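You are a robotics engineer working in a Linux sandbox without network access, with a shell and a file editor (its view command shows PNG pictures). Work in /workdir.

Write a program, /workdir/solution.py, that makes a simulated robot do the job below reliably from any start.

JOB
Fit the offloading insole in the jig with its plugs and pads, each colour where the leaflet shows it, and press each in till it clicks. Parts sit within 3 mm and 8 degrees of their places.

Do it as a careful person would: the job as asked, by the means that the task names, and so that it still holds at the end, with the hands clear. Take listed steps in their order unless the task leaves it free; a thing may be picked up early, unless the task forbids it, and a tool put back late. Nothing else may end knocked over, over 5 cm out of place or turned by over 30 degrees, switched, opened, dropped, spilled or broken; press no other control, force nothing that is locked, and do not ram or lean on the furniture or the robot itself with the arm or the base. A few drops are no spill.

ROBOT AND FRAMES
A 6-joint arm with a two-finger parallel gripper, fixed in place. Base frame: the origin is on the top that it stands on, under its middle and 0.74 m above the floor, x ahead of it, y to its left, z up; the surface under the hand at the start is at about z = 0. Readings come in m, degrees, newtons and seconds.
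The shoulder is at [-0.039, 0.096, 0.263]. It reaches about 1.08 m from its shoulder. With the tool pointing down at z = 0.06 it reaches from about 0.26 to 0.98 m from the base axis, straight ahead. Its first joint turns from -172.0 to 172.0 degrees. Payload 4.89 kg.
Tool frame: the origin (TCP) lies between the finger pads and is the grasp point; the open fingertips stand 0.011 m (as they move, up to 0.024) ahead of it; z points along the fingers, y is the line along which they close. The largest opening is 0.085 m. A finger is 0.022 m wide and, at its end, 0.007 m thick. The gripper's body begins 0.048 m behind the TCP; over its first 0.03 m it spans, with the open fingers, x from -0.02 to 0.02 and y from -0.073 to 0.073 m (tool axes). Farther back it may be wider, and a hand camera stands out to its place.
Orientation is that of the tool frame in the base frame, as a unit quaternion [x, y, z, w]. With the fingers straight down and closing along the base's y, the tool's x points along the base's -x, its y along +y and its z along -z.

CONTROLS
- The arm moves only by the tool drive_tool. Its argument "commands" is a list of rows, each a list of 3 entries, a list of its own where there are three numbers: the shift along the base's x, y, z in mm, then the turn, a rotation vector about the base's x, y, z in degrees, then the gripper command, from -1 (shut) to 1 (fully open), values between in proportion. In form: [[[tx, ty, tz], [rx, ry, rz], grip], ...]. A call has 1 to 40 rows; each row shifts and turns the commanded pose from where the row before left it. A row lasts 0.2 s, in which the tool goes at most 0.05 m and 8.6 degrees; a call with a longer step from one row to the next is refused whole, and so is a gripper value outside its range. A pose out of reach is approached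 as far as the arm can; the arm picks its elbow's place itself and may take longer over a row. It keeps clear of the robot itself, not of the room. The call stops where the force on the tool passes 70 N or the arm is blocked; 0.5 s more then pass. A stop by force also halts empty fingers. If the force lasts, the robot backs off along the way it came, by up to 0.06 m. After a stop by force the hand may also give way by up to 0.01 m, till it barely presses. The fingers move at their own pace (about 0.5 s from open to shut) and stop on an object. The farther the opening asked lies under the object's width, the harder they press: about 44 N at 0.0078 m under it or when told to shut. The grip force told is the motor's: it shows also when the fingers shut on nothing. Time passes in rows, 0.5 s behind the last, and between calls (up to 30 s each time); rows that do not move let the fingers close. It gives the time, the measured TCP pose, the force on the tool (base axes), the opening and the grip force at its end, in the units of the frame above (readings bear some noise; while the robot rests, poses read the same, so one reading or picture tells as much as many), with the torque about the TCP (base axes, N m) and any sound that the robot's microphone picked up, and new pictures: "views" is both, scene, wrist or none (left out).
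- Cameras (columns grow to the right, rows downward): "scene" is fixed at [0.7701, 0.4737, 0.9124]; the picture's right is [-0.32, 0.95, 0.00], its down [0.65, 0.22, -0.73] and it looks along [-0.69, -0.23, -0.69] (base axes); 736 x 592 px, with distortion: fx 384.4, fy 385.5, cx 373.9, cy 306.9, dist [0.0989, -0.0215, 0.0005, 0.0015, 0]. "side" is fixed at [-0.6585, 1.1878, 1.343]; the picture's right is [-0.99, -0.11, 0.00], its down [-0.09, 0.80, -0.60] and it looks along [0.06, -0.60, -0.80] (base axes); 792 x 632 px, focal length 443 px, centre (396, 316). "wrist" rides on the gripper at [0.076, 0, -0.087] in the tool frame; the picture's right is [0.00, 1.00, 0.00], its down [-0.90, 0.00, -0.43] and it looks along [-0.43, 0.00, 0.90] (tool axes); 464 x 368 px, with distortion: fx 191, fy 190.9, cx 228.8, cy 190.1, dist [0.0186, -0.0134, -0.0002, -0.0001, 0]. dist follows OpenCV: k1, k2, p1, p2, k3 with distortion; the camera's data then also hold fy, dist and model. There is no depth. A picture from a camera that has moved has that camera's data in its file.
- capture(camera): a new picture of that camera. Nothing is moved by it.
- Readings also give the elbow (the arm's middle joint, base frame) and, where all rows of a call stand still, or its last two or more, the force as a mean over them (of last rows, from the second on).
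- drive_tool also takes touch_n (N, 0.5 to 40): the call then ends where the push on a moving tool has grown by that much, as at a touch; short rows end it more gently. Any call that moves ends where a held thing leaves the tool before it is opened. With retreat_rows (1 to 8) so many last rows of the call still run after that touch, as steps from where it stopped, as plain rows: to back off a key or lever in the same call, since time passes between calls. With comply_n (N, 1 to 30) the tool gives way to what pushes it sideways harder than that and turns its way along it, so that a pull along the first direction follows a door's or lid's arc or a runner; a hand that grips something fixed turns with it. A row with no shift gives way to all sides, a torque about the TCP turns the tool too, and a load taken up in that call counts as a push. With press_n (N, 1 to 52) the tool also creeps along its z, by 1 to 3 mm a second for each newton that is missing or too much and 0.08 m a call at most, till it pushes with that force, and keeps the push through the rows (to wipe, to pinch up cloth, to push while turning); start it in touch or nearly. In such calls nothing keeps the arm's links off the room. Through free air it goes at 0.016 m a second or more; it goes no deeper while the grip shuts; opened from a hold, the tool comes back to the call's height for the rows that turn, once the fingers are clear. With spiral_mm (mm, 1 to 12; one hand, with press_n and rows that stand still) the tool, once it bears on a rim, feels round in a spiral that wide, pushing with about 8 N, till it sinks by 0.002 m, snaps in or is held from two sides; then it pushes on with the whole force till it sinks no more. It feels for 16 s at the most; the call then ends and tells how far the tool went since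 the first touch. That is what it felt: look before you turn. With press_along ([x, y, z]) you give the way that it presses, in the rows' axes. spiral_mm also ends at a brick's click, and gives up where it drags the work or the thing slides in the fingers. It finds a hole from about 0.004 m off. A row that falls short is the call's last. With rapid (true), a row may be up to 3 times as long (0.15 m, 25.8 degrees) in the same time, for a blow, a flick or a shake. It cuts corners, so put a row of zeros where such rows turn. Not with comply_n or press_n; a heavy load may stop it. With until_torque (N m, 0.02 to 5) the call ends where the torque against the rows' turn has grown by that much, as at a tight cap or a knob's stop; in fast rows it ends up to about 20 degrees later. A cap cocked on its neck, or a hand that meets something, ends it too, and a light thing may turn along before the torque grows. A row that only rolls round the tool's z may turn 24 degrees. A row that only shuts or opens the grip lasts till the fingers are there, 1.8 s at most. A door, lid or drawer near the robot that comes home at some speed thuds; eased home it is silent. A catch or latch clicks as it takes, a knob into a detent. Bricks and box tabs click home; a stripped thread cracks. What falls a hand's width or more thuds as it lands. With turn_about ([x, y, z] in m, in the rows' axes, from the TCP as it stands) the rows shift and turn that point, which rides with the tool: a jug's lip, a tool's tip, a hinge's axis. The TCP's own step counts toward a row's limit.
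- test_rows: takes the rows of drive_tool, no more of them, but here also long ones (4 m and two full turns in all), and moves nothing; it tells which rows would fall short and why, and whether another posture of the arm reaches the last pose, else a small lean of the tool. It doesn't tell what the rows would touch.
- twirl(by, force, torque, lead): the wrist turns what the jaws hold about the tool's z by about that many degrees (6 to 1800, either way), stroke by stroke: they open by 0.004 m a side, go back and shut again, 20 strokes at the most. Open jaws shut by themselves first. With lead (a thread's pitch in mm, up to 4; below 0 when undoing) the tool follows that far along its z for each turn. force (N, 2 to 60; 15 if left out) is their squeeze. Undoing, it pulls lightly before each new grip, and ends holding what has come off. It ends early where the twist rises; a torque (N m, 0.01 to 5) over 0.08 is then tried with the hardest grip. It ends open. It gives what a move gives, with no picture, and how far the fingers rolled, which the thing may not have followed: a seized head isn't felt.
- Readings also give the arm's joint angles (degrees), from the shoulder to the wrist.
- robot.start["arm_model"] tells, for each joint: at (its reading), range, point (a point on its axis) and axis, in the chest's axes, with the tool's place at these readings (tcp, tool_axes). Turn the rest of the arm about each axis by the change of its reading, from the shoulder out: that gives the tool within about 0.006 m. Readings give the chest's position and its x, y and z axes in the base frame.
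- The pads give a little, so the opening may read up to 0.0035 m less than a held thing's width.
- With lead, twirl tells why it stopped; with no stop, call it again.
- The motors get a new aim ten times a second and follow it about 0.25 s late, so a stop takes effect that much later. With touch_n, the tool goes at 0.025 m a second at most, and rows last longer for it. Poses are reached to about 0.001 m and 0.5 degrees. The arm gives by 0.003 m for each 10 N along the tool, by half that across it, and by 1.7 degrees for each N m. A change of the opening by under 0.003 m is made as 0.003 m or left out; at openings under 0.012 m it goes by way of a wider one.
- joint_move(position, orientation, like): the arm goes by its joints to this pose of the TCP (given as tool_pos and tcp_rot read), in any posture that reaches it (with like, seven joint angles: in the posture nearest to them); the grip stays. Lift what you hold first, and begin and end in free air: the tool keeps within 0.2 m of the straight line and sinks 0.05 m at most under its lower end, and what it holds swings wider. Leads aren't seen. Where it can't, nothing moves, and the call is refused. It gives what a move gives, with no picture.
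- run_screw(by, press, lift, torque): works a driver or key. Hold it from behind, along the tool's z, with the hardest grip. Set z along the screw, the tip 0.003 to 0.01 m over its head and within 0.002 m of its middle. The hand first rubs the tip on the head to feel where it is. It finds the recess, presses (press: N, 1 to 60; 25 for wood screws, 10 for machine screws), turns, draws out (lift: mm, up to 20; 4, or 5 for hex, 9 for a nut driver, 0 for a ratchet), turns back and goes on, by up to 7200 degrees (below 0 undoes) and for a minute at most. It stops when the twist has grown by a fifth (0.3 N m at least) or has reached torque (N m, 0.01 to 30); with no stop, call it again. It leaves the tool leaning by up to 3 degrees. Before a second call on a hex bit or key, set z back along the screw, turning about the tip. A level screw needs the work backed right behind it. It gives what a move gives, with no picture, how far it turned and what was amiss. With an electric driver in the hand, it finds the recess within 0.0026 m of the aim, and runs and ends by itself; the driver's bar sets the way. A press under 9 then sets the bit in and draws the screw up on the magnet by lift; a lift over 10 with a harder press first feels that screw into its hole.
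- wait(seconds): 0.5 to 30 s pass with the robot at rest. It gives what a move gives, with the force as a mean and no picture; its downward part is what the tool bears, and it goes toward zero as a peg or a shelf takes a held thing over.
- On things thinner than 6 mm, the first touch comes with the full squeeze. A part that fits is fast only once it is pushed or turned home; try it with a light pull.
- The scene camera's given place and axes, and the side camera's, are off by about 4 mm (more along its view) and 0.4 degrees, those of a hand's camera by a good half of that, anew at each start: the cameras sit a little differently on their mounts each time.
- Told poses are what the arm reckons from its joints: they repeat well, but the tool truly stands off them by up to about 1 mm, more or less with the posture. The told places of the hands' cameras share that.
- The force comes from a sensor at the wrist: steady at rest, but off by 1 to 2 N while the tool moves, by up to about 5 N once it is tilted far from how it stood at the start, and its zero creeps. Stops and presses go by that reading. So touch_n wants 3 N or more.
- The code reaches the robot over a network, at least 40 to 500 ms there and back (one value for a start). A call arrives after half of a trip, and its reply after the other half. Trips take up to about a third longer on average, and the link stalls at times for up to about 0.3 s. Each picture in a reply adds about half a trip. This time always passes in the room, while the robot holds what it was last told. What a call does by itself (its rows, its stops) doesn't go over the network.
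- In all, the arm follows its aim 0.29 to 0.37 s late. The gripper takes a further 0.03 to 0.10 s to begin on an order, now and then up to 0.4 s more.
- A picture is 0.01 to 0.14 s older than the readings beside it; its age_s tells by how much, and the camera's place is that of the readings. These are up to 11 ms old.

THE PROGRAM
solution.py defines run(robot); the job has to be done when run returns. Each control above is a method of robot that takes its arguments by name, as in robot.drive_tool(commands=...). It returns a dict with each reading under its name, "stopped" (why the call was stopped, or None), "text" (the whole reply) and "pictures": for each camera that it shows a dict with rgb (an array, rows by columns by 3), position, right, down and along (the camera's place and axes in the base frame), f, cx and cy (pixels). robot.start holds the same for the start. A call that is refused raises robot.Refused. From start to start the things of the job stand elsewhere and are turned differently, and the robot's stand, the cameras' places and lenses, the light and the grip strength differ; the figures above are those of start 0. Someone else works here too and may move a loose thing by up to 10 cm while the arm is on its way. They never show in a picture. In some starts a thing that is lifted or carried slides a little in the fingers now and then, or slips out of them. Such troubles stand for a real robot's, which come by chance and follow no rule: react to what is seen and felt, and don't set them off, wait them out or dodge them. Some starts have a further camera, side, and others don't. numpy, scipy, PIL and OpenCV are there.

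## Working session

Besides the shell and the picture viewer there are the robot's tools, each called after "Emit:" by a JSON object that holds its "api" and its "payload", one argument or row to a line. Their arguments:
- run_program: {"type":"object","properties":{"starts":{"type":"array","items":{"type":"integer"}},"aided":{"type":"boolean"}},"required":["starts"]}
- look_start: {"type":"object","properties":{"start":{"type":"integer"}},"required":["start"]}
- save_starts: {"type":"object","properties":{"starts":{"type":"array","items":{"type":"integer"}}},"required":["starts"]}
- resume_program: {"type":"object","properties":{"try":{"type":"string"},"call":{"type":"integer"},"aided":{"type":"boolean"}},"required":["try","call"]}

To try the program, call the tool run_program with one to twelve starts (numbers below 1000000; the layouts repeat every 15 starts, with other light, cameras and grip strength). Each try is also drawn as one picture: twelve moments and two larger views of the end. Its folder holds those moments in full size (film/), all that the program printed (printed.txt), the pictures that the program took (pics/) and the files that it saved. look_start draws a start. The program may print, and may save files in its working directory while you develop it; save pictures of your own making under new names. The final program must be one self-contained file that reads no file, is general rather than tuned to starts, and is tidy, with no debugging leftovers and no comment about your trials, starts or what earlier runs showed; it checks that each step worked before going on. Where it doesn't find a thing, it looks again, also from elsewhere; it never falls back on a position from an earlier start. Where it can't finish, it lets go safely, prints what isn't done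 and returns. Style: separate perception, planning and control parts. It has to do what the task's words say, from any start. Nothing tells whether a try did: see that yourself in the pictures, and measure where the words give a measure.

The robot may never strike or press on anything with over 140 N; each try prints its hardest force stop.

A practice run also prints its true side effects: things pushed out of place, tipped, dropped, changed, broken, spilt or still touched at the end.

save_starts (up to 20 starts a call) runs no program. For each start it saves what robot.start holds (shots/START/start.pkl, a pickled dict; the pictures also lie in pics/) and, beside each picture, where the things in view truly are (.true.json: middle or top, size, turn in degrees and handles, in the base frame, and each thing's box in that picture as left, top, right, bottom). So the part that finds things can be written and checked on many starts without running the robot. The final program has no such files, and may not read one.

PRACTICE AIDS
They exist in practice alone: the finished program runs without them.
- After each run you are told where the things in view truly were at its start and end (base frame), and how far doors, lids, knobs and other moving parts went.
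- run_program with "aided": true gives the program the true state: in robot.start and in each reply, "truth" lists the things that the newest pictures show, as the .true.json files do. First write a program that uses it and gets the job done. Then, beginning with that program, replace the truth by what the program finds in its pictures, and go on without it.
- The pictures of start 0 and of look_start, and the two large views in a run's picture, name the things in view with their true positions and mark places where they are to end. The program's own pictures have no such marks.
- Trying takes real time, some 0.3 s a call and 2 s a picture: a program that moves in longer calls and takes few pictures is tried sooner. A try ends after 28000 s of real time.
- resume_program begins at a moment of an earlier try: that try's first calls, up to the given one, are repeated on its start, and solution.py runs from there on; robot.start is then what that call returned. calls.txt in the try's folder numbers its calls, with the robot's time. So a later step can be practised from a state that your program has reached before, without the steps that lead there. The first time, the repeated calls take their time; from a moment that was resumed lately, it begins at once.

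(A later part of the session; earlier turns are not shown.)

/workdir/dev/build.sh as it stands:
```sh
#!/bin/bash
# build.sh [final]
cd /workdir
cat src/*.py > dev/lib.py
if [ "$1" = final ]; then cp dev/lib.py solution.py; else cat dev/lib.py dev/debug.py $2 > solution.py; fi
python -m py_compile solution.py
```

Emit:
{"api": "run_program", "payload": {
  "starts": [130,131,132,133,134,135]
}}

```text
start 130: the program ran to its end; ended at 1054 s after 624 calls; force stops 0; side effects: none; picture: runs/042_start130/film.png
truly, at the start (base frame, m): heel plug middle [0.376, 0.606, 0.013], turned 41.0 degrees; arch pad middle [0.36, 0.449, 0.016], turned -89.0 degrees; side wedge middle [0.315, -0.22, 0.014], turned -16.0 degrees; forefoot dome middle [0.379, 0.006, 0.015], turned 78.0 degrees; toe bar middle [0.213, 0.67, 0.014], turned -129.0 degrees; soft plug middle [0.404, -0.057, 0.007], turned 117.0 degrees; medium plug middle [0.409, 0.493, 0.007], turned -75.0 degrees; firm plug middle [0.329, -0.164, 0.013], turned -170.0 degrees; firm plug middle [0.19, 0.472, 0.013], turned -75.0 degrees; medium plug middle [0.185, -0.052, 0.013], turned -110.0 degrees; soft plug middle [0.24, 0.602, 0.013], turned 96.0 degrees; insole leaflet middle [0.533, 0.198, 0.133], turned -91.0 degrees
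truly, at the end (base frame, m): heel plug middle [0.222, 0.338, 0.019], turned 32.0 degrees; arch pad middle [0.235, 0.262, 0.023], turned -90.0 degrees; side wedge middle [0.199, 0.265, 0.021], turned -90.0 degrees; forefoot dome middle [0.221, 0.206, 0.022], turned -90.0 degrees; toe bar middle [0.212, 0.138, 0.021], turned -91.0 degrees; soft plug middle [0.257, 0.167, 0.019], turned 30.0 degrees; medium plug middle [0.186, 0.18, 0.019], turned -30.0 degrees; firm plug middle [0.204, 0.172, 0.019], turned -152.0 degrees; firm plug middle [0.221, 0.166, 0.019], turned -91.0 degrees; medium plug middle [0.239, 0.164, 0.019], turned -91.0 degrees; soft plug middle [0.247, 0.114, 0.019], turned 90.0 degrees; offloading insole middle [0.221, 0.23, 0.017], turned -90.0 degrees; insole jig middle [0.225, 0.23, 0.01], turned -90.0 degrees; insole leaflet middle [0.533, 0.198, 0.133], turned -91.0 degrees; insole right board middle [0.26, -0.092, 0.004], turned -90.0 degrees; insole left board middle [0.26, 0.552, 0.004], turned -90.0 degrees
big toe: the red part slipped; trying again
big toe: the red part isn't where it was; trying again
big toe: the red part clicked in
first ball: the red part clicked in
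second ball: the yellow part isn't where it was; trying again
second ball: the yellow part clicked in
fifth ball: the yellow part clicked in
third ball: the blue part clicked in
fourth ball: the blue part clicked in
heel: the pink part clicked in
side wedge: the purple part clicked in
arch: the green part clicked in
toe bar: the orange part clicked in
forefoot dome: the teal part clicked in
All parts are fitted.

start 131: the program ran to its end; ended at 946 s after 566 calls; force stops 0; side effects: none; picture: runs/042_start131/film.png
truly, at the start (base frame, m): heel plug middle [0.149, -0.878, 0.013], turned 106.0 degrees; arch pad middle [0.152, -0.803, 0.016], turned -85.0 degrees; side wedge middle [0.211, -0.256, 0.014], turned 152.0 degrees; forefoot dome middle [0.163, -0.047, 0.013], turned 87.0 degrees; toe bar middle [0.437, -0.856, 0.007], turned -90.0 degrees; soft plug middle [0.268, -0.127, 0.013], turned -69.0 degrees; medium plug middle [0.179, -0.699, 0.013], turned -58.0 degrees; firm plug middle [0.224, -0.179, 0.013], turned -7.0 degrees; firm plug middle [0.348, -0.732, 0.013], turned 106.0 degrees; medium plug middle [0.392, -0.176, 0.013], turned 75.0 degrees; offloading insole middle [0.329, -0.48, 0.017], turned 90.0 degrees; insole right board middle [0.314, -0.143, 0.004], turned 95.0 degrees; insole jig middle [0.325, -0.48, 0.01], turned 90.0 degrees
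truly, at the end (base frame, m): heel plug middle [0.329, -0.588, 0.019], turned 107.0 degrees; arch pad middle [0.315, -0.512, 0.023], turned 90.0 degrees; side wedge middle [0.351, -0.515, 0.021], turned 90.0 degrees; forefoot dome middle [0.329, -0.456, 0.022], turned 91.0 degrees; toe bar middle [0.339, -0.388, 0.021], turned 90.0 degrees; soft plug middle [0.303, -0.364, 0.019], turned -30.0 degrees; medium plug middle [0.364, -0.43, 0.019], turned -89.0 degrees; firm plug middle [0.329, -0.416, 0.019], turned -30.0 degrees; firm plug middle [0.347, -0.422, 0.019], turned 150.0 degrees; medium plug middle [0.311, -0.414, 0.019], turned 90.0 degrees; soft plug middle [0.293, -0.417, 0.019], turned 27.0 degrees; offloading insole middle [0.329, -0.48, 0.017], turned 90.0 degrees; insole jig middle [0.325, -0.48, 0.01], turned 90.0 degrees; insole leaflet middle [0.009, -0.535, 0.133], turned 91.0 degrees; insole left board middle [0.28, -0.813, 0.004], turned 91.0 degrees; insole right board middle [0.314, -0.143, 0.004], turned 95.0 degrees
big toe: the red part wasn't gripped; trying again
big toe: the red part isn't where it was; trying again
big toe: the red part clicked in
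first ball: the red part clicked in
second ball: the yellow part clicked in
fifth ball: the yellow part clicked in
third ball: the blue part clicked in
fourth ball: the blue part clicked in
heel: the pink part clicked in
side wedge: the purple part clicked in
arch: the green part clicked in
toe bar: the orange part clicked in
forefoot dome: the teal part clicked in
All parts are fitted.

start 132: the program ran to its end; ended at 924 s after 606 calls; force stops 0; side effects: none; picture: runs/042_start132/film.png
truly, at the start (base frame, m): heel plug middle [0.39, 0.69, 0.011], turned -79.0 degrees; arch pad middle [0.364, 0.446, 0.016], turned 172.0 degrees; side wedge middle [0.3, -0.221, 0.014], turned 76.0 degrees; forefoot dome middle [0.327, -0.117, 0.015], turned -64.0 degrees; toe bar middle [0.204, 0.581, 0.014], turned 58.0 degrees; soft plug middle [0.29, -0.062, 0.013], turned -109.0 degrees; medium plug middle [0.294, 0.606, 0.013], turned -57.0 degrees; firm plug middle [0.409, -0.112, 0.007], turned 92.0 degrees; firm plug middle [0.189, 0.465, 0.013], turned -73.0 degrees; medium plug middle [0.185, -0.052, 0.013], turned -110.0 degrees; soft plug middle [0.122, 0.599, 0.013], turned -152.0 degrees; insole left board middle [0.256, 0.547, 0.004], turned -88.0 degrees
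truly, at the end (base frame, m): heel plug middle [0.221, 0.338, 0.019], turned -97.0 degrees; arch pad middle [0.235, 0.262, 0.023], turned -89.0 degrees; side wedge middle [0.199, 0.265, 0.021], turned -90.0 degrees; forefoot dome middle [0.221, 0.206, 0.022], turned -91.0 degrees; toe bar middle [0.212, 0.138, 0.021], turned -91.0 degrees; soft plug middle [0.247, 0.114, 0.019], turned -90.0 degrees; medium plug middle [0.186, 0.18, 0.019], turned -33.0 degrees; firm plug middle [0.221, 0.166, 0.019], turned -150.0 degrees; firm plug middle [0.204, 0.172, 0.019], turned -30.0 degrees; medium plug middle [0.239, 0.164, 0.019], turned -90.0 degrees; soft plug middle [0.257, 0.167, 0.019], turned -150.0 degrees; offloading insole middle [0.221, 0.23, 0.017], turned -90.0 degrees; insole jig middle [0.225, 0.23, 0.01], turned -90.0 degrees; insole leaflet middle [0.528, 0.194, 0.133], turned -90.0 degrees; insole left board middle [0.256, 0.547, 0.004], turned -88.0 degrees; insole right board middle [0.26, -0.092, 0.004], turned -90.0 degrees
big toe: the red part clicked in
first ball: the part has shifted in the fingers; trying again
first ball: the red part clicked in
second ball: the yellow part clicked in
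fifth ball: the yellow part clicked in
third ball: the blue part clicked in
fourth ball: the blue part clicked in
heel: the pink part clicked in
side wedge: the purple part clicked in
arch: the green part clicked in
toe bar: the orange part clicked in
forefoot dome: the teal part slipped; trying again
forefoot dome: the teal part clicked in
All parts are fitted.

start 133: the program ran to its end; ended at 1531 s after 862 calls; force stops 0; side effects: none; picture: runs/042_start133/film.png
truly, at the start (base frame, m): heel plug middle [0.64, 0.139, 0.013], turned -166.0 degrees; arch pad middle [0.847, 0.29, 0.01], turned 122.0 degrees; side wedge middle [0.146, -0.326, 0.012], turned -21.0 degrees; forefoot dome middle [0.328, -0.233, 0.015], turned -11.0 degrees; toe bar middle [0.642, 0.316, 0.014], turned -54.0 degrees; soft plug middle [0.21, -0.173, 0.013], turned -87.0 degrees; medium plug middle [0.776, 0.18, 0.005], turned -166.0 degrees; firm plug middle [0.196, -0.36, 0.013], turned 29.0 degrees; firm plug middle [0.539, 0.27, 0.013], turned -120.0 degrees; medium plug middle [0.165, -0.094, 0.013], turned -154.0 degrees; soft plug middle [0.686, 0.334, 0.013], turned 138.0 degrees; insole left board middle [0.645, 0.277, 0.004], turned -135.0 degrees; offloading insole middle [0.39, 0.077, 0.017], turned -135.0 degrees; insole jig middle [0.392, 0.074, 0.01], turned -135.0 degrees
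truly, at the end (base frame, m): heel plug middle [0.466, 0.154, 0.019], turned -153.0 degrees; arch pad middle [0.423, 0.09, 0.023], turned -135.0 degrees; side wedge middle [0.399, 0.118, 0.021], turned -135.0 degrees; forefoot dome middle [0.373, 0.06, 0.022], turned -135.0 degrees; toe bar middle [0.318, 0.019, 0.021], turned -135.0 degrees; soft plug middle [0.326, -0.023, 0.019], turned -75.0 degrees; medium plug middle [0.33, 0.067, 0.019], turned 166.0 degrees; firm plug middle [0.336, 0.049, 0.019], turned -135.0 degrees; firm plug middle [0.344, 0.032, 0.019], turned -75.0 degrees; medium plug middle [0.356, 0.018, 0.019], turned -137.0 degrees; soft plug middle [0.371, 0.007, 0.019], turned 164.0 degrees; offloading insole middle [0.39, 0.077, 0.017], turned -135.0 degrees; insole jig middle [0.392, 0.074, 0.01], turned -135.0 degrees; insole leaflet middle [0.622, -0.129, 0.133], turned -138.0 degrees; insole right board middle [0.192, -0.175, 0.004], turned -134.0 degrees; insole left board middle [0.645, 0.277, 0.004], turned -135.0 degrees
big toe: the red part clicked in
first ball: the red part clicked in
second ball: the yellow part wasn't gripped; trying again
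second ball: the yellow part clicked in
fifth ball: the arm didn't get there (stopped in row 19: the held thing left the tool; the commanded pose is now the measured one); trying again
fifth ball: there is no room to grip the yellow part; trying again
fifth ball: there is no room to grip the yellow part; trying again
fifth ball: the yellow part clicked in
third ball: the blue part clicked in
fourth ball: the arm didn't get there (stopped in row 6: the held thing left the tool; the commanded pose is now the measured one); trying again
fourth ball: the blue part isn't where it was; trying again
fourth ball: the blue part clicked in
heel: the pink part clicked in
side wedge: the purple part clicked in
arch: the green part slipped; trying again
arch: the green part clicked in
toe bar: the orange part clicked in
forefoot dome: the teal part clicked in
All parts are fitted.

start 134: the program ran to its end; ended at 974 s after 622 calls; force stops 1, the hardest at 70 N; side effects: none; picture: runs/042_start134/film.png
truly, at the start (base frame, m): heel plug middle [0.875, 0.363, 0.013], turned -30.0 degrees; arch pad middle [0.805, 0.248, 0.016], turned 164.0 degrees; side wedge middle [0.291, -0.168, 0.014], turned -89.0 degrees; forefoot dome middle [0.209, -0.2, 0.015], turned -136.0 degrees; toe bar middle [0.741, 0.493, 0.014], turned -29.0 degrees; soft plug middle [0.422, -0.15, 0.005], turned -154.0 degrees; medium plug middle [0.818, 0.464, 0.005], turned 167.0 degrees; firm plug middle [0.241, -0.254, 0.013], turned 96.0 degrees; firm plug middle [0.61, 0.341, 0.013], turned -120.0 degrees; medium plug middle [0.235, -0.026, 0.013], turned -155.0 degrees; soft plug middle [0.652, 0.427, 0.013], turned 176.0 degrees; insole leaflet middle [0.683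, -0.07, 0.133], turned -138.0 degrees; offloading insole middle [0.46, 0.148, 0.017], turned -135.0 degrees; insole jig middle [0.463, 0.145, 0.01], turned -135.0 degrees; insole right board middle [0.26, -0.107, 0.004], turned -135.0 degrees
truly, at the end (base frame, m): heel plug middle [0.537, 0.224, 0.019], turned -35.0 degrees; arch pad middle [0.494, 0.161, 0.023], turned -135.0 degrees; side wedge middle [0.471, 0.188, 0.021], turned -135.0 degrees; forefoot dome middle [0.444, 0.131, 0.022], turned -134.0 degrees; toe bar middle [0.389, 0.09, 0.021], turned -134.0 degrees; soft plug middle [0.397, 0.047, 0.019], turned -135.0 degrees; medium plug middle [0.401, 0.137, 0.019], turned 165.0 degrees; firm plug middle [0.408, 0.119, 0.019], turned 105.0 degrees; firm plug middle [0.416, 0.103, 0.019], turned -135.0 degrees; medium plug middle [0.427, 0.088, 0.019], turned -135.0 degrees; soft plug middle [0.442, 0.078, 0.019], turned 165.0 degrees; offloading insole middle [0.461, 0.148, 0.017], turned -135.0 degrees; insole jig middle [0.463, 0.145, 0.01], turned -135.0 degrees; insole leaflet middle [0.683, -0.07, 0.133], turned -138.0 degrees; insole left board middle [0.716, 0.348, 0.004], turned -135.0 degrees; insole right board middle [0.259, -0.107, 0.004], turned -135.0 degrees
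big toe: the red part wasn't gripped; trying again
big toe: the red part wasn't gripped; trying again
big toe: the red part clicked in
first ball: the red part clicked in
second ball: the yellow part clicked in
fifth ball: the yellow part wasn't gripped; trying again
fifth ball: the yellow part isn't where it was; trying again
fifth ball: the yellow part clicked in
third ball: the blue part clicked in
fourth ball: the blue part clicked in
heel: the pink part clicked in
side wedge: the purple part clicked in
arch: the green part clicked in
toe bar: the orange part clicked in
forefoot dome: the teal part clicked in
All parts are fitted.

start 135: the program ran to its end; ended at 1303 s after 678 calls; force stops 0; side effects: none; picture: runs/042_start135/film.png
truly, at the start (base frame, m): heel plug middle [0.375, 0.432, 0.013], turned -105.0 degrees; arch pad middle [0.398, 0.647, 0.016], turned -133.0 degrees; side wedge middle [0.304, -0.144, 0.014], turned 37.0 degrees; forefoot dome middle [0.383, -0.205, 0.015], turned 71.0 degrees; toe bar middle [0.244, 0.624, 0.014], turned -140.0 degrees; soft plug middle [0.263, -0.038, 0.013], turned 58.0 degrees; medium plug middle [0.289, 0.59, 0.013], turned -65.0 degrees; firm plug middle [0.326, -0.199, 0.013], turned -156.0 degrees; firm plug middle [0.189, 0.498, 0.013], turned -78.0 degrees; medium plug middle [0.185, -0.052, 0.013], turned -110.0 degrees; soft plug middle [0.192, 0.633, 0.013], turned -159.0 degrees; insole leaflet middle [0.537, 0.215, 0.133], turned -90.0 degrees; offloading insole middle [0.221, 0.23, 0.017], turned -90.0 degrees; insole jig middle [0.225, 0.23, 0.01], turned -90.0 degrees; insole right board middle [0.26, -0.092, 0.004], turned -90.0 degrees
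truly, at the end (base frame, m): heel plug middle [0.221, 0.338, 0.019], turned -103.0 degrees; arch pad middle [0.235, 0.263, 0.023], turned -90.0 degrees; side wedge middle [0.199, 0.266, 0.021], turned -90.0 degrees; forefoot dome middle [0.221, 0.206, 0.022], turned -90.0 degrees; toe bar middle [0.211, 0.139, 0.021], turned -91.0 degrees; soft plug middle [0.247, 0.114, 0.019], turned 89.0 degrees; medium plug middle [0.186, 0.18, 0.019], turned -91.0 degrees; firm plug middle [0.203, 0.172, 0.019], turned -150.0 degrees; firm plug middle [0.221, 0.166, 0.019], turned -90.0 degrees; medium plug middle [0.239, 0.164, 0.019], turned -91.0 degrees; soft plug middle [0.257, 0.167, 0.019], turned -150.0 degrees; offloading insole middle [0.221, 0.23, 0.017], turned -90.0 degrees; insole jig middle [0.225, 0.23, 0.01], turned -90.0 degrees; insole leaflet middle [0.537, 0.215, 0.133], turned -90.0 degrees; insole right board middle [0.26, -0.092, 0.004], turned -90.0 degrees; insole left board middle [0.262, 0.575, 0.004], turned -93.0 degrees
big toe: the red part clicked in
first ball: the red part wasn't gripped; trying again
first ball: the red part isn't where it was; trying again
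first ball: the red part clicked in
second ball: the yellow part wasn't gripped; trying again
second ball: the yellow part clicked in
fifth ball: the part has shifted in the fingers; trying again
fifth ball: the yellow part clicked in
third ball: the blue part clicked in
fourth ball: the blue part clicked in
heel: the pink part clicked in
side wedge: the purple part clicked in
arch: the part has shifted in the fingers; trying again
arch: the green part clicked in
toe bar: the orange part clicked in
forefoot dome: the teal part clicked in
All parts are fitted.
```

```bash
cd /workdir; ls runs/042_start134 runs/042_start134/pics | head -20; grep -v "drive_tool$\|test_rows$\|capture$" runs/042_start134/calls.txt | head; ls runs/042_start134/pics | wc -l; cat dev/mont.py
```

```text
runs/042_start134:
calls.txt
film
film.png
pics
printed.txt
solution.py

runs/042_start134/pics:
000_scene.json
000_scene.png
000_side.json
000_side.png
000_wrist.json
000_wrist.png
003_wrist.json
003_wrist.png
007_wrist.json
007_wrist.png
010_wrist.json
33 52.0 s joint_move
48 78.0 s joint_move
57 101.5 s joint_move
81 137.9 s joint_move
90 157.6 s joint_move
111 191.7 s joint_move
124 220.2 s joint_move
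176 319.5 s joint_move
212 374.4 s joint_move
272 461.9 s joint_move
246
import sys,cv2,numpy as np
run=sys.argv[1]; ids=sys.argv[2:]
ims=[]
for i in ids:
    im=cv2.imread(f'/workdir/runs/{run}/pics/{int(i):03d}_wrist.png'); cv2.putText(im,i,(5,360),0,.7,(0,255,255),2); ims.append(im)
while len(ims)%4: ims.append(0*ims[0])
cv2.imwrite('/workdir/pics/v.png',np.vstack([np.hstack(ims[k:k+4]) for k in range(0,len(ims),4)]))
```

View /workdir/runs/042_start134/film.png

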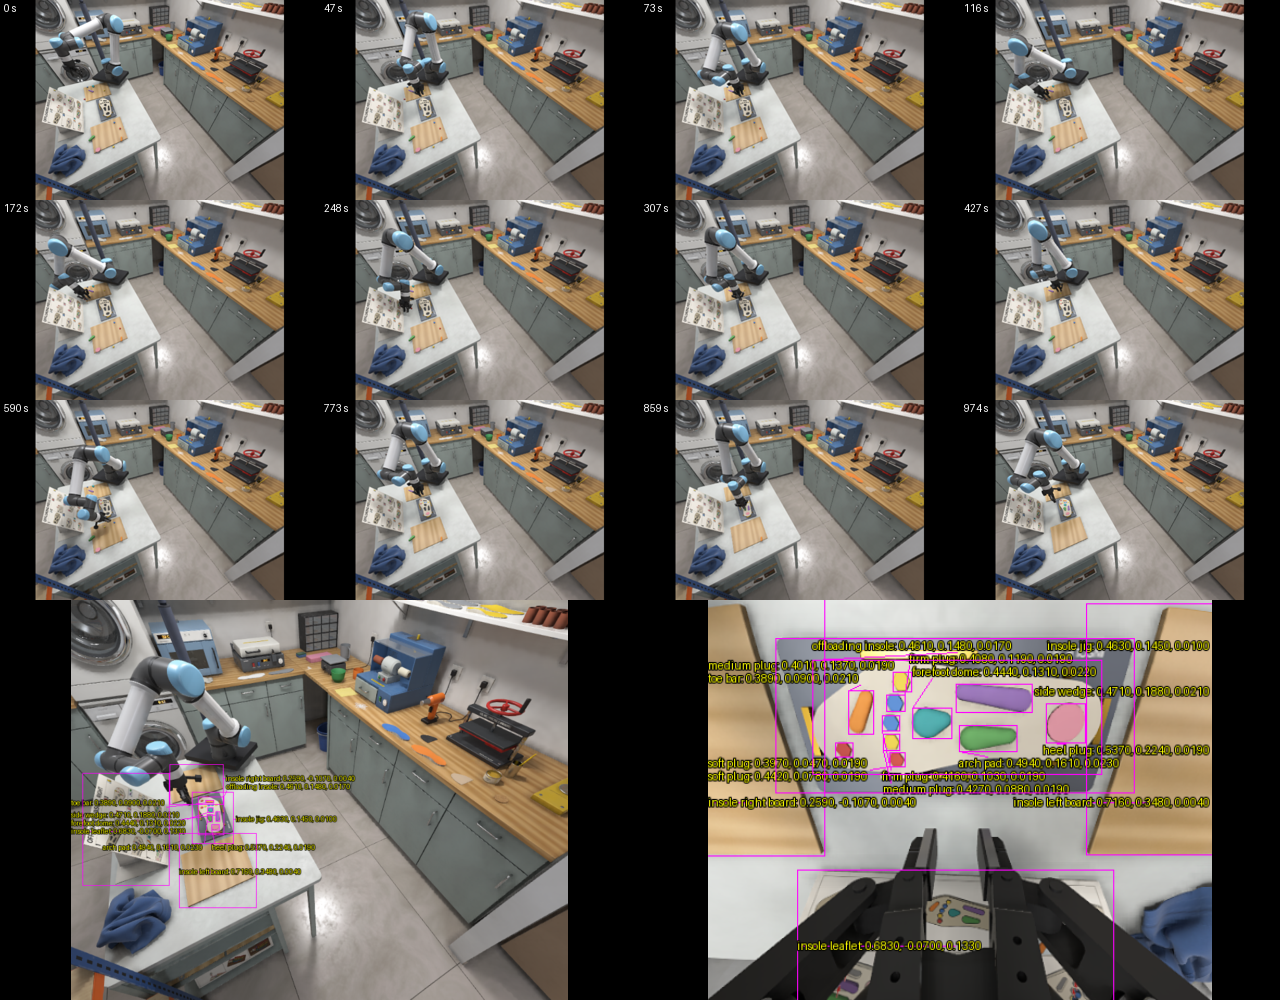

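```bash
cd /workdir && dev/build.sh dev
```

```text
(no output)
```

Emit:
{"api": "run_program", "payload": {
  "starts": [134]
}}

```text
start 134: the program ran to its end; ended at 835 s after 546 calls; force stops 0; side effects: none; picture: runs/043_start134/film.png
truly, at the start (base frame, m): heel plug middle [0.875, 0.363, 0.013], turned -30.0 degrees; arch pad middle [0.805, 0.248, 0.016], turned 164.0 degrees; side wedge middle [0.291, -0.168, 0.014], turned -89.0 degrees; forefoot dome middle [0.209, -0.2, 0.015], turned -136.0 degrees; toe bar middle [0.741, 0.493, 0.014], turned -29.0 degrees; soft plug middle [0.422, -0.15, 0.005], turned -154.0 degrees; medium plug middle [0.818, 0.464, 0.005], turned 167.0 degrees; firm plug middle [0.241, -0.254, 0.013], turned 96.0 degrees; firm plug middle [0.61, 0.341, 0.013], turned -120.0 degrees; medium plug middle [0.235, -0.026, 0.013], turned -155.0 degrees; soft plug middle [0.652, 0.427, 0.013], turned 176.0 degrees; insole leaflet middle [0.683, -0.07, 0.133], turned -138.0 degrees; offloading insole middle [0.46, 0.148, 0.017], turned -135.0 degrees; insole jig middle [0.463, 0.145, 0.01], turned -135.0 degrees; insole right board middle [0.26, -0.107, 0.004], turned -135.0 degrees
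truly, at the end (base frame, m): heel plug middle [0.537, 0.224, 0.019], turned -33.0 degrees; arch pad middle [0.493, 0.161, 0.023], turned -135.0 degrees; side wedge middle [0.47, 0.189, 0.021], turned -135.0 degrees; forefoot dome middle [0.444, 0.131, 0.022], turned -136.0 degrees; toe bar middle [0.389, 0.09, 0.021], turned -135.0 degrees; soft plug middle [0.397, 0.048, 0.019], turned 166.0 degrees; medium plug middle [0.401, 0.137, 0.019], turned 165.0 degrees; firm plug middle [0.407, 0.119, 0.019], turned 104.0 degrees; firm plug middle [0.415, 0.103, 0.019], turned -135.0 degrees; medium plug middle [0.427, 0.089, 0.019], turned -135.0 degrees; soft plug middle [0.442, 0.078, 0.019], turned 165.0 degrees; offloading insole middle [0.461, 0.148, 0.017], turned -135.0 degrees; insole jig middle [0.463, 0.145, 0.01], turned -135.0 degrees; insole leaflet middle [0.683, -0.07, 0.133], turned -138.0 degrees; insole left board middle [0.716, 0.348, 0.004], turned -135.0 degrees; insole right board middle [0.26, -0.107, 0.004], turned -135.0 degrees
 snap'] [-9.1, -2.1, 34.4] z 48.1
heel: the pink part clicked in
[ 629.0 # 79] flip to True
[ 645.3 # 83] fit purple [ 289.92 -168.59   13.51] yaw -88.5 tilt 0.0 misfit 0.21 low 8.0
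[ 654.8 # 83]   grip asked 11.7 reads 18.0 force 41
[ 656.2 # 84]   held [-0.13  0.52 -0.22 -0.01  0.04  0.65]
[ 660.7 # 85]   insole [ 0.18  0.96  0.27  0.04  0.   -0.07] share 0.96
[ 660.7 # 85]   held [0.12 0.04 0.05 0.   0.12 0.18]
[ 663.8 # 85]   entry 4 [ 0.    0.12 -2.88  0.04] [-0.9, -0.2, -0.8] [0.06, -0.14, 0.02]
[ 671.5 # 85]   feel in bed_in short 3.5 [-0.5, -0.5, 0.6]
[ 675.0 # 85]    ['heard: snap'] [-1.2, -0.8, 20.6] z 50.6
side wedge: the purple part clicked in
[ 676.6 # 85] flip to False
[ 695.5 # 89] fit green [806.99 247.12  13.66] yaw 164.0 tilt 0.0 misfit 0.36 low 8.2
[ 702.8 # 89]   grip asked 16.6 reads 23.6 force 40
[ 704.4 # 90]   held [ 0.15  0.24  0.29 -0.02  0.49 -0.39]
[ 708.6 # 91]   insole [ 0.14  0.45  0.35  0.02 -0.07  0.  ] share 0.92
[ 708.6 # 91]   held [ 0.69  0.01 -0.02  0.02 -0.3  -0.46]
[ 712.7 # 91]   entry 4 [-0.21 -0.1  -2.95  0.16] [-0.6, -0.1, -0.6] [0.06, -0.07, 0.01]
[ 720.0 # 91]   feel in bed_in short 3.3 [-1.4, 0.0, 0.6]
[ 724.7 # 91]    ['heard: snap'] [-8.3, -1.2, 28.9] z 54.6
arch: the green part clicked in
[ 737.4 # 95] fit orange [740.91 491.97  13.57] yaw -29.5 tilt 0.0 misfit 0.69 low 8.1
[ 748.4 # 95]   grip asked 8.0 reads 14.0 force 28
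[ 749.8 # 96]   held [0.   0.6  0.05 0.02 0.34 2.92]
[ 755.2 # 97]   insole [ 0.18  0.8   0.58 -0.01 -0.03 -0.01] share 0.97
[ 755.2 # 97]   held [ 0.51  0.04 -0.07 -0.   -0.21  0.77]
[ 759.3 # 97]   entry 4 [ 0.23  0.04 -3.74 -0.1 ] [-0.6, -0.2, -0.6] [0.07, -0.09, 0.01]
[ 761.8 # 97] flip to True
[ 778.9 # 97]   feel in bed_in short 3.5 [-0.9, -0.1, 0.2]
[ 782.4 # 97]    ['heard: snap'] [-0.7, -0.5, 20.6] z 50.3
toe bar: the orange part clicked in
[ 795.9 #101] fit teal [ 208.71 -198.76   13.45] yaw -136.5 tilt 0.0 misfit 0.27 low 7.9
[ 804.1 #101]   grip asked 20.3 reads 27.2 force 40
[ 805.5 #102]   held [-0.28  0.05  0.27 -0.    0.18 -0.68]
[ 810.3 #103]   insole [ 0.64  0.91  0.51  0.02 -0.04 -0.07] share 0.96
[ 810.3 #103]   held [ 0.21 -0.14 -0.14 -0.02 -0.22  2.08]
[ 814.4 #103]   entry 4 [-0.23 -0.42 -2.95 -0.2 ] [-0.6, 0.1, -0.9] [0.05, -0.08, 0.02]
[ 821.0 #103]   feel in bed_in short 3.7 [-0.6, -0.1, -0.3]
[ 824.5 #103]    ['heard: snap'] [0.3, -0.6, 20.4] z 52.4
forefoot dome: the teal part clicked in
[ 834.6 #104] lacking []
All parts are fitted.
[ 834.6 #104] end; cpu 35
```

```bash
cd /workdir && awk '{printf "%s:%s%.1f ", $1, substr($4,1,1), $2-t; t=$2} NR%20==0{print ""}' runs/042_start134/calls.txt; grep -n "fit red\|move \|feel in take\|grip asked\|STOP\|big toe\|fifth" runs/043_start134/printed.txt | cut -c1-200 | head -30; grep heard runs/043_start134/printed.txt
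```

```text
1:t1.6 2:d2.2 3:c0.1 4:t0.8 5:d1.9 6:c0.1 7:t0.2 8:d3.2 9:c0.0 10:t0.2 11:d8.0 12:c0.1 13:t0.2 14:d3.1 15:c0.1 16:t0.9 17:d3.9 18:c0.1 19:t0.2 20:d4.2 
21:c0.0 22:t0.3 23:d1.7 24:c0.1 25:t0.2 26:d4.2 27:c0.0 28:t0.2 29:d1.8 30:c0.0 31:t0.4 32:d6.9 33:j5.1 34:t0.1 35:d2.0 36:c0.0 37:t0.2 38:d1.4 39:c0.1 40:t0.2 
41:d4.1 42:c0.1 43:t0.5 44:d6.1 45:c0.1 46:t2.5 47:d3.3 48:j5.3 49:t0.1 50:d4.6 51:d3.6 52:d2.0 53:d1.8 54:d1.1 55:t0.3 56:d4.5 57:j5.5 58:t0.2 59:d1.9 60:c0.1 
61:t0.2 62:d1.5 63:c0.1 64:t0.2 65:d4.1 66:c0.1 67:t0.4 68:d6.2 69:c0.1 70:t0.7 71:d3.6 72:c0.1 73:t0.5 74:d3.3 75:c0.1 76:t0.3 77:d2.1 78:c0.1 79:t2.2 80:d3.4 
81:j4.9 82:t0.2 83:d3.6 84:d3.3 85:d0.9 86:d1.7 87:d1.1 88:t0.3 89:d3.8 90:j4.8 91:t0.1 92:d2.0 93:c0.0 94:t0.2 95:d1.2 96:c0.1 97:t0.2 98:d4.3 99:c0.0 100:t0.4 
101:d6.2 102:c0.1 103:t0.8 104:d4.4 105:c0.1 106:t0.5 107:d3.4 108:c0.0 109:t2.3 110:d2.5 111:j5.3 112:t0.1 113:d5.2 114:d3.4 115:d1.1 116:d1.4 117:t0.1 118:d2.2 119:d2.4 120:d1.1 
121:d1.6 122:t0.2 123:d5.0 124:j4.7 125:t0.1 126:d1.5 127:c0.2 128:t0.2 129:d3.2 130:c0.0 131:t0.3 132:d8.8 133:d1.8 134:c0.1 135:t0.6 136:d8.8 137:d2.5 138:c0.1 139:t0.7 140:d2.4 
141:c0.1 142:t0.5 143:d8.7 144:d1.4 145:c0.1 146:t0.5 147:d8.8 148:d1.5 149:c0.1 150:t0.5 151:d2.3 152:c0.1 153:t0.3 154:d7.8 155:d3.3 156:d1.4 157:d1.6 158:c0.0 159:t0.2 160:d1.6 
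161:d1.1 162:c0.1 163:d1.4 164:d1.0 165:d1.6 166:d1.3 167:d1.4 168:d1.4 169:d3.1 170:d1.2 171:d1.1 172:d1.2 173:d1.5 174:t0.2 175:d4.6 176:j5.0 177:t0.1 178:d3.2 179:c0.0 180:t0.2 
181:d1.4 182:c0.1 183:t0.2 184:d1.9 185:c0.1 186:t0.3 187:d1.7 188:c0.1 189:t0.5 190:d7.4 191:d3.5 192:d1.6 193:d1.6 194:c0.1 195:t0.2 196:d3.1 197:d1.2 198:c0.1 199:d1.4 200:d1.0 
201:d1.5 202:d1.2 203:d1.4 204:d1.4 205:d2.9 206:d1.1 207:d1.2 208:d1.1 209:d1.6 210:t0.2 211:d5.4 212:j4.9 213:t0.1 214:d1.9 215:c0.1 216:t0.2 217:d1.4 218:c0.1 219:t0.2 220:d3.7 
221:c0.1 222:t0.2 223:d6.0 224:c0.1 225:t0.6 226:d6.2 227:c0.0 228:t2.6 229:t0.1 230:d3.6 231:d3.2 232:d1.5 233:d1.4 234:t0.1 235:d1.1 236:d4.3 237:d1.2 238:d1.6 239:t0.2 240:d1.2 
241:c0.1 242:t0.4 243:d1.6 244:c0.0 245:t0.2 246:d2.0 247:c0.1 248:t0.2 249:d1.8 250:c0.0 251:t0.5 252:d3.1 253:d3.4 254:d1.8 255:d1.5 256:c0.1 257:t0.2 258:d2.1 259:d1.2 260:c0.0 
261:d1.5 262:d1.6 263:d1.1 264:d1.4 265:d1.4 266:d3.1 267:d1.2 268:d1.1 269:d1.6 270:t0.2 271:d4.5 272:j5.5 273:t0.1 274:d3.4 275:c0.1 276:t0.2 277:d2.7 278:c0.1 279:t0.4 280:d1.5 
281:c0.1 282:t0.3 283:d1.4 284:c0.1 285:t2.2 286:t0.1 287:d7.6 288:d3.3 289:d1.2 290:d1.2 291:d1.1 292:t0.2 293:d2.1 294:c0.1 295:t0.2 296:d1.3 297:c0.1 298:t0.3 299:d8.7 300:d1.6 
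301:c0.1 302:t0.2 303:d4.1 304:c0.1 305:t0.3 306:d6.1 307:c0.1 308:t2.8 309:d5.2 310:d3.4 311:d1.5 312:d1.4 313:t0.1 314:d5.3 315:d4.2 316:d1.2 317:d1.5 318:t0.2 319:d2.4 320:c0.1 
321:t0.2 322:d1.4 323:c0.1 324:t0.2 325:d2.8 326:c0.1 327:t0.2 328:d2.6 329:c0.0 330:t2.1 331:d2.8 332:d3.3 333:d1.9 334:d1.3 335:t0.1 336:d2.8 337:d4.3 338:d1.2 339:d1.6 340:t0.1 
341:d2.3 342:c0.1 343:t0.2 344:d1.3 345:c0.2 346:t0.1 347:d3.8 348:c0.1 349:t0.2 350:d2.5 351:c0.1 352:t0.5 353:d5.2 354:c0.1 355:t0.2 356:d2.1 357:d3.4 358:d1.1 359:d1.6 360:c0.1 
361:t0.1 362:d2.6 363:d1.1 364:c0.1 365:d1.4 366:d1.6 367:d1.7 368:d1.3 369:d1.4 370:d3.0 371:d1.3 372:d1.6 373:t0.1 374:d2.2 375:c0.1 376:t0.2 377:d1.3 378:c0.1 379:t0.2 380:d1.9 
381:c0.1 382:t0.2 383:d1.8 384:c0.0 385:t0.5 386:d7.6 387:c0.1 388:t0.2 389:d5.2 390:d3.3 391:d1.8 392:d1.6 393:c0.0 394:t0.2 395:d2.5 396:d1.2 397:c0.1 398:d1.0 399:c0.1 400:d1.4 
401:d1.6 402:d1.1 403:d1.4 404:d1.4 405:d3.0 406:d1.2 407:d1.1 408:d1.6 409:t0.2 410:d3.5 411:c0.1 412:t0.2 413:d1.3 414:c0.1 415:t0.2 416:d3.8 417:c0.0 418:t0.3 419:d4.2 420:c0.1 
421:t0.4 422:d3.2 423:d3.6 424:d1.7 425:d1.6 426:c0.1 427:t0.1 428:d3.9 429:d1.2 430:c0.1 431:d1.4 432:d1.6 433:d1.1 434:d1.4 435:d1.4 436:d2.8 437:d1.2 438:d1.2 439:d1.5 440:t0.2 
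441:d3.1 442:c0.1 443:t0.2 444:d1.3 445:c0.1 446:t0.2 447:d8.8 448:d0.9 449:c0.1 450:t0.2 451:d4.2 452:c0.1 453:t0.4 454:d3.1 455:c0.1 456:t0.4 457:d3.6 458:d3.3 459:d1.9 460:d1.3 
461:c0.1 462:t0.1 463:d3.0 464:d1.2 465:c0.0 466:d1.5 467:d1.0 468:d1.5 469:d3.6 470:d1.1 471:d1.4 472:d1.4 473:d3.2 474:d1.2 475:d1.1 476:d1.2 477:d1.1 478:d1.6 479:t0.2 480:d2.1 
481:j5.4 482:t0.1 483:d2.3 484:c0.1 485:t0.2 486:d1.3 487:c0.1 488:t0.2 489:d1.9 490:c0.1 491:t0.2 492:d2.4 493:c0.0 494:t0.7 495:d3.1 496:d3.4 497:d1.9 498:d1.5 499:c0.1 500:t0.1 
501:d3.2 502:d1.1 503:c0.1 504:d1.4 505:d1.6 506:d1.1 507:d1.4 508:d1.8 509:d3.0 510:d1.1 511:d1.2 512:d1.1 513:d1.6 514:t0.1 515:d2.4 516:j5.2 517:t0.1 518:d3.0 519:c0.1 520:t0.1 
521:d1.4 522:c0.1 523:t0.1 524:d1.6 525:c0.1 526:t0.2 527:d4.1 528:c0.1 529:t0.7 530:d1.7 531:d3.4 532:d1.9 533:d1.5 534:c0.1 535:t0.2 536:d2.7 537:d1.2 538:c0.1 539:d1.4 540:d1.6 
541:d3.6 542:d1.8 543:d1.6 544:d1.6 545:d3.0 546:d1.2 547:d1.2 548:d1.1 549:d1.6 550:t0.1 551:d3.5 552:c0.1 553:t0.1 554:d1.4 555:c0.1 556:t0.2 557:d1.5 558:c0.1 559:t0.2 560:d3.7 
561:c0.1 562:t0.6 563:d4.8 564:d3.3 565:d1.2 566:d1.6 567:c0.0 568:t0.2 569:d4.1 570:d1.1 571:c0.1 572:d1.5 573:d1.5 574:d1.8 575:d1.4 576:t0.2 577:d5.4 578:j4.7 579:t0.1 580:d1.5 
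581:d1.6 582:d3.1 583:d1.2 584:d1.2 585:d1.1 586:d1.6 587:t0.2 588:d2.3 589:c0.1 590:t0.2 591:d1.3 592:c0.2 593:t0.2 594:d4.8 595:c0.0 596:t0.2 597:d2.4 598:c0.1 599:t0.7 600:d2.6 
601:d3.4 602:d1.1 603:d1.6 604:c0.0 605:t0.2 606:d3.2 607:d1.1 608:c0.1 609:d1.5 610:d1.5 611:d3.6 612:d1.1 613:d1.4 614:d1.4 615:d3.2 616:d1.1 617:d1.2 618:d1.1 619:d1.6 620:t0.1 
621:d8.4 622:c0.1 9:[  66.2 # 14] fit red [ 422.22 -150.53    5.63] yaw -153.7 tilt 0.0 misfit 1.00 low 0.1
14:[  74.2 # 16]   move [ 426.09 -153.11   32.03] lean 10 dip -10 head -34 -> [492.57 -25.48  32.09] lean 10 dip -10 head -34 w 14.0 open 24.0 flipped False hold [-0.  -0.  26.8] result tilt 0
16:[  93.5 # 16]   grip asked 7.0 reads 13.2 force 29
19:[ 136.8 # 20] fit red [487.58 -22.3    5.59] yaw -32.6 tilt 0.0 misfit 0.35 low 0.1
23:[ 157.0 # 22]   grip asked 7.0 reads 14.4 force 40
30:big toe: the red part clicked in
32:[ 195.8 # 28] fit red [652.46 426.25  13.48] yaw 174.7 tilt 0.0 misfit 0.41 low 8.0
34:[ 208.9 # 28]   grip asked 7.0 reads 14.0 force 41
47:[ 262.9 # 35]   move [239.2  -24.41  34.92] lean 10 dip 10 head -155 -> [294.14 -35.22  34.87] lean 10 dip 10 head -155 w 14.0 open 24.0 flipped True hold [ 0.   0.  21.8] result tilt 0
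48:[ 275.7 # 35]   grip asked 7.0 reads 14.0 force 41
51:[ 302.3 # 39]   grip asked 7.0 reads 14.0 force 41
62:[ 344.8 # 45]   move [810.71 453.77  26.42] lean 50 dip -50 head -133 -> [698.82 371.48  35.32] lean 25 dip 25 head -133 w 14.0 open 24.0 flipped False hold [-8.5  0.  22.8] result tilt 105
63:[ 360.1 # 45]   grip asked 7.0 reads 14.0 force 41
68:[ 397.7 # 51]   move [681.17 348.54  33.22] lean 52 dip -52 head -139 -> [688.55 288.46  35.17] lean 15 dip 15 head -139 w 16.2 open 26.2 flipped False hold [-6.   -0.   21.74] result tilt 25
69:[ 412.2 # 51]   grip asked 9.2 reads 16.0 force 41
73:[ 451.3 # 56]   grip asked 7.0 reads 14.0 force 40
80:fifth ball: the yellow part clicked in
84:[ 500.4 # 63]   grip asked 7.0 reads 14.0 force 40
97:[ 544.4 # 70]   grip asked 7.0 reads 14.0 force 40
108:[ 600.6 # 77]   grip asked 28.7 reads 35.6 force 39
119:[ 654.8 # 83]   grip asked 11.7 reads 18.0 force 41
129:[ 702.8 # 89]   grip asked 16.6 reads 23.6 force 40
138:[ 748.4 # 95]   grip asked 8.0 reads 14.0 force 28
148:[ 804.1 #101]   grip asked 20.3 reads 27.2 force 40
[ 175.5 # 24]    ['heard: snap'] [-0.3, 0.1, 23.8] z 48.3
[ 228.6 # 30]    ['heard: snap'] [-3.5, 2.2, 24.7] z 48.3
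[ 322.6 # 41]    ['heard: snap'] [-0.3, -0.5, 22.9] z 48.2
[ 471.2 # 58]    ['heard: snap'] [-3.9, 0.3, 17.5] z 48.2
[ 519.7 # 66]    ['heard: snap'] [-3.6, 0.4, 15.3] z 48.3
[ 565.4 # 72]    ['heard: snap'] [-4.2, 1.4, 25.0] z 48.3
[ 627.2 # 79]    ['heard: snap'] [-9.1, -2.1, 34.4] z 48.1
[ 675.0 # 85]    ['heard: snap'] [-1.2, -0.8, 20.6] z 50.6
[ 724.7 # 91]    ['heard: snap'] [-8.3, -1.2, 28.9] z 54.6
[ 782.4 # 97]    ['heard: snap'] [-0.7, -0.5, 20.6] z 50.3
[ 824.5 #103]    ['heard: snap'] [0.3, -0.6, 20.4] z 52.4
```

```bash
cd /workdir && cat > solution.py <<'E'
def run(robot):
    print(robot.start["text"][:900])
    robot.capture(camera="wrist")
E
python3 dev/mont.py 042_start134 36 39 42 45 60 63 93 96
```

```text
[ WARN:0@0.023] global loadsave.cpp:275 findDecoder imread_('/workdir/runs/042_start134/pics/036_wrist.png'): can't open/read file: check file path/integrity
[ WARN:0@0.023] global loadsave.cpp:275 findDecoder imread_('/workdir/runs/042_start134/pics/039_wrist.png'): can't open/read file: check file path/integrity
[ WARN:0@0.023] global loadsave.cpp:275 findDecoder imread_('/workdir/runs/042_start134/pics/042_wrist.png'): can't open/read file: check file path/integrity
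[ WARN:0@0.023] global loadsave.cpp:275 findDecoder imread_('/workdir/runs/042_start134/pics/045_wrist.png'): can't open/read file: check file path/integrity
[ WARN:0@0.023] global loadsave.cpp:275 findDecoder imread_('/workdir/runs/042_start134/pics/060_wrist.png'): can't open/read file: check file path/integrity
[ WARN:0@0.023] global loadsave.cpp:275 findDecoder imread_('/workdir/runs/042_start134/pics/063_wrist.png'): can't open/read file: check file path/integrity
[ WARN:0@0.023] global loadsave.cpp:275 findDecoder imread_('/workdir/runs/042_start134/pics/093_wrist.png'): can't open/read file: check file path/integrity
[ WARN:0@0.023] global loadsave.cpp:275 findDecoder imread_('/workdir/runs/042_start134/pics/096_wrist.png'): can't open/read file: check file path/integrity
Traceback (most recent call last):
  File "/workdir/dev/mont.py", line 7, in <module>
    cv2.imwrite('/workdir/pics/v.png',np.vstack([np.hstack(ims[k:k+4]) for k in range(0,len(ims),4)]))
    ~~~~~~~~~~~^^^^^^^^^^^^^^^^^^^^^^^^^^^^^^^^^^^^^^^^^^^^^^^^^^^^^^^^^^^^^^^^^^^^^^^^^^^^^^^^^^^^^^^
cv2.error: OpenCV(4.12.0) :-1: error: (-5:Bad argument) in function 'imwrite'
> Overload resolution failed:
>  - img data type = object is not supported
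>  - Expected Ptr<cv::UMat> for argument 'img'
```

Emit:
{"api": "resume_program", "payload": {
  "try": "042_start134",
  "call": 85
}}

```text
start 134: the program ran to its end; ended at 146 s after 1 calls; force stops 1, the hardest at 70 N; side effects: io hex0 is still touched; picture: runs/044_start134/film.png
truly, at the start (base frame, m): heel plug middle [0.875, 0.363, 0.013], turned -30.0 degrees; arch pad middle [0.805, 0.248, 0.016], turned 164.0 degrees; side wedge middle [0.291, -0.168, 0.014], turned -89.0 degrees; forefoot dome middle [0.209, -0.2, 0.015], turned -136.0 degrees; toe bar middle [0.741, 0.493, 0.014], turned -29.0 degrees; soft plug middle [0.422, -0.15, 0.005], turned -154.0 degrees; medium plug middle [0.818, 0.464, 0.005], turned 167.0 degrees; firm plug middle [0.241, -0.254, 0.013], turned 96.0 degrees; firm plug middle [0.61, 0.341, 0.013], turned -120.0 degrees; medium plug middle [0.235, -0.026, 0.013], turned -155.0 degrees; soft plug middle [0.652, 0.427, 0.013], turned 176.0 degrees; insole leaflet middle [0.683, -0.07, 0.133], turned -138.0 degrees; offloading insole middle [0.46, 0.148, 0.017], turned -135.0 degrees; insole jig middle [0.463, 0.145, 0.01], turned -135.0 degrees; insole right board middle [0.26, -0.107, 0.004], turned -135.0 degrees
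truly, at the end (base frame, m): heel plug middle [0.875, 0.363, 0.013], turned -30.0 degrees; arch pad middle [0.805, 0.248, 0.016], turned 164.0 degrees; side wedge middle [0.291, -0.167, 0.014], turned -88.0 degrees; forefoot dome middle [0.208, -0.199, 0.015], turned -136.0 degrees; toe bar middle [0.741, 0.493, 0.014], turned -29.0 degrees; soft plug middle [0.42, -0.148, 0.005], turned -170.0 degrees; medium plug middle [0.818, 0.464, 0.005], turned 167.0 degrees; firm plug middle [0.61, 0.341, 0.013], turned -120.0 degrees; soft plug middle [0.652, 0.427, 0.013], turned 176.0 degrees; insole right board middle [0.259, -0.107, 0.004], turned -135.0 degrees; insole leaflet middle [0.683, -0.07, 0.133], turned -138.0 degrees; offloading insole middle [0.46, 0.148, 0.017], turned -135.0 degrees; insole jig middle [0.463, 0.145, 0.01], turned -135.0 degrees
time: 145.9
tool_pos: [0.4234, -0.1537, 0.0354]
tcp_rot: [0.863, -0.475, -0.15, -0.08]
force: [0.5, -0.2, 4.0]
mean force: [-0.32, -0.79, 8.82]
ft_torque: [-0.1, 0.0, 0.03]
gripper_width: 0.01
finger_force: 0.1
joint angles: [-45.3, 24.8, 0.0, 129.2, 134.8, 86.2, -168.3]
elbow: [0.191, -0.1222, 0.649]
joints allow a turn about the tool's z of: [340.0, 0.0]
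chest position: [-0.0001, 0.0, 0.263]
chest axes: [[1.0, 0.0, 0.0], [0.0, 1.0, 0.0], [0.0, 0.0, 1.0]]
stops so far: 1, the hardest at 70 N
stopped in row 1: the force on the tool passed its limit at 70 N (the readings are from after the stop); the commanded pose is now the measured one
```

Emit:
{"api": "resume_program", "payload": {
  "try": "042_start134",
  "call": 52
}}

```text
start 134: the program ran to its end; ended at 88 s after 1 calls; force stops 0; side effects: io hex0 is still touched; picture: runs/045_start134/film.png
truly, at the start (base frame, m): heel plug middle [0.875, 0.363, 0.013], turned -30.0 degrees; arch pad middle [0.805, 0.248, 0.016], turned 164.0 degrees; side wedge middle [0.291, -0.168, 0.014], turned -89.0 degrees; forefoot dome middle [0.209, -0.2, 0.015], turned -136.0 degrees; toe bar middle [0.741, 0.493, 0.014], turned -29.0 degrees; soft plug middle [0.422, -0.15, 0.005], turned -154.0 degrees; medium plug middle [0.818, 0.464, 0.005], turned 167.0 degrees; firm plug middle [0.241, -0.254, 0.013], turned 96.0 degrees; firm plug middle [0.61, 0.341, 0.013], turned -120.0 degrees; medium plug middle [0.235, -0.026, 0.013], turned -155.0 degrees; soft plug middle [0.652, 0.427, 0.013], turned 176.0 degrees; insole leaflet middle [0.683, -0.07, 0.133], turned -138.0 degrees; offloading insole middle [0.46, 0.148, 0.017], turned -135.0 degrees; insole jig middle [0.463, 0.145, 0.01], turned -135.0 degrees; insole right board middle [0.26, -0.107, 0.004], turned -135.0 degrees
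truly, at the end (base frame, m): heel plug middle [0.875, 0.363, 0.013], turned -30.0 degrees; arch pad middle [0.805, 0.248, 0.016], turned 164.0 degrees; side wedge middle [0.291, -0.167, 0.014], turned -88.0 degrees; forefoot dome middle [0.209, -0.2, 0.015], turned -136.0 degrees; toe bar middle [0.741, 0.493, 0.014], turned -29.0 degrees; soft plug middle [0.419, -0.151, 0.007], turned -153.0 degrees; medium plug middle [0.818, 0.464, 0.005], turned 167.0 degrees; firm plug middle [0.61, 0.341, 0.013], turned -120.0 degrees; soft plug middle [0.652, 0.427, 0.013], turned 176.0 degrees; insole right board middle [0.26, -0.107, 0.004], turned -135.0 degrees; insole leaflet middle [0.683, -0.07, 0.133], turned -138.0 degrees; offloading insole middle [0.46, 0.148, 0.017], turned -135.0 degrees; insole jig middle [0.463, 0.145, 0.01], turned -135.0 degrees
time: 88.3
tool_pos: [0.4269, -0.1541, 0.0347]
tcp_rot: [0.286, 0.954, 0.025, -0.083]
force: [1.6, 1.1, 6.4]
mean force: [1.13, 0.6, 6.04]
ft_torque: [-0.03, 0.05, 0.01]
gripper_width: 0.0068
finger_force: 0.3
joint angles: [-41.6, 23.6, 0.0, 134.0, 147.7, 91.4, -8.1]
elbow: [0.192, -0.1082, 0.653]
joints allow a turn about the tool's z of: [180.0, -160.0]
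chest position: [-0.0001, 0.0, 0.263]
chest axes: [[1.0, 0.0, 0.0001], [0.0, 1.0, 0.0], [-0.0001, 0.0, 1.0]]
```

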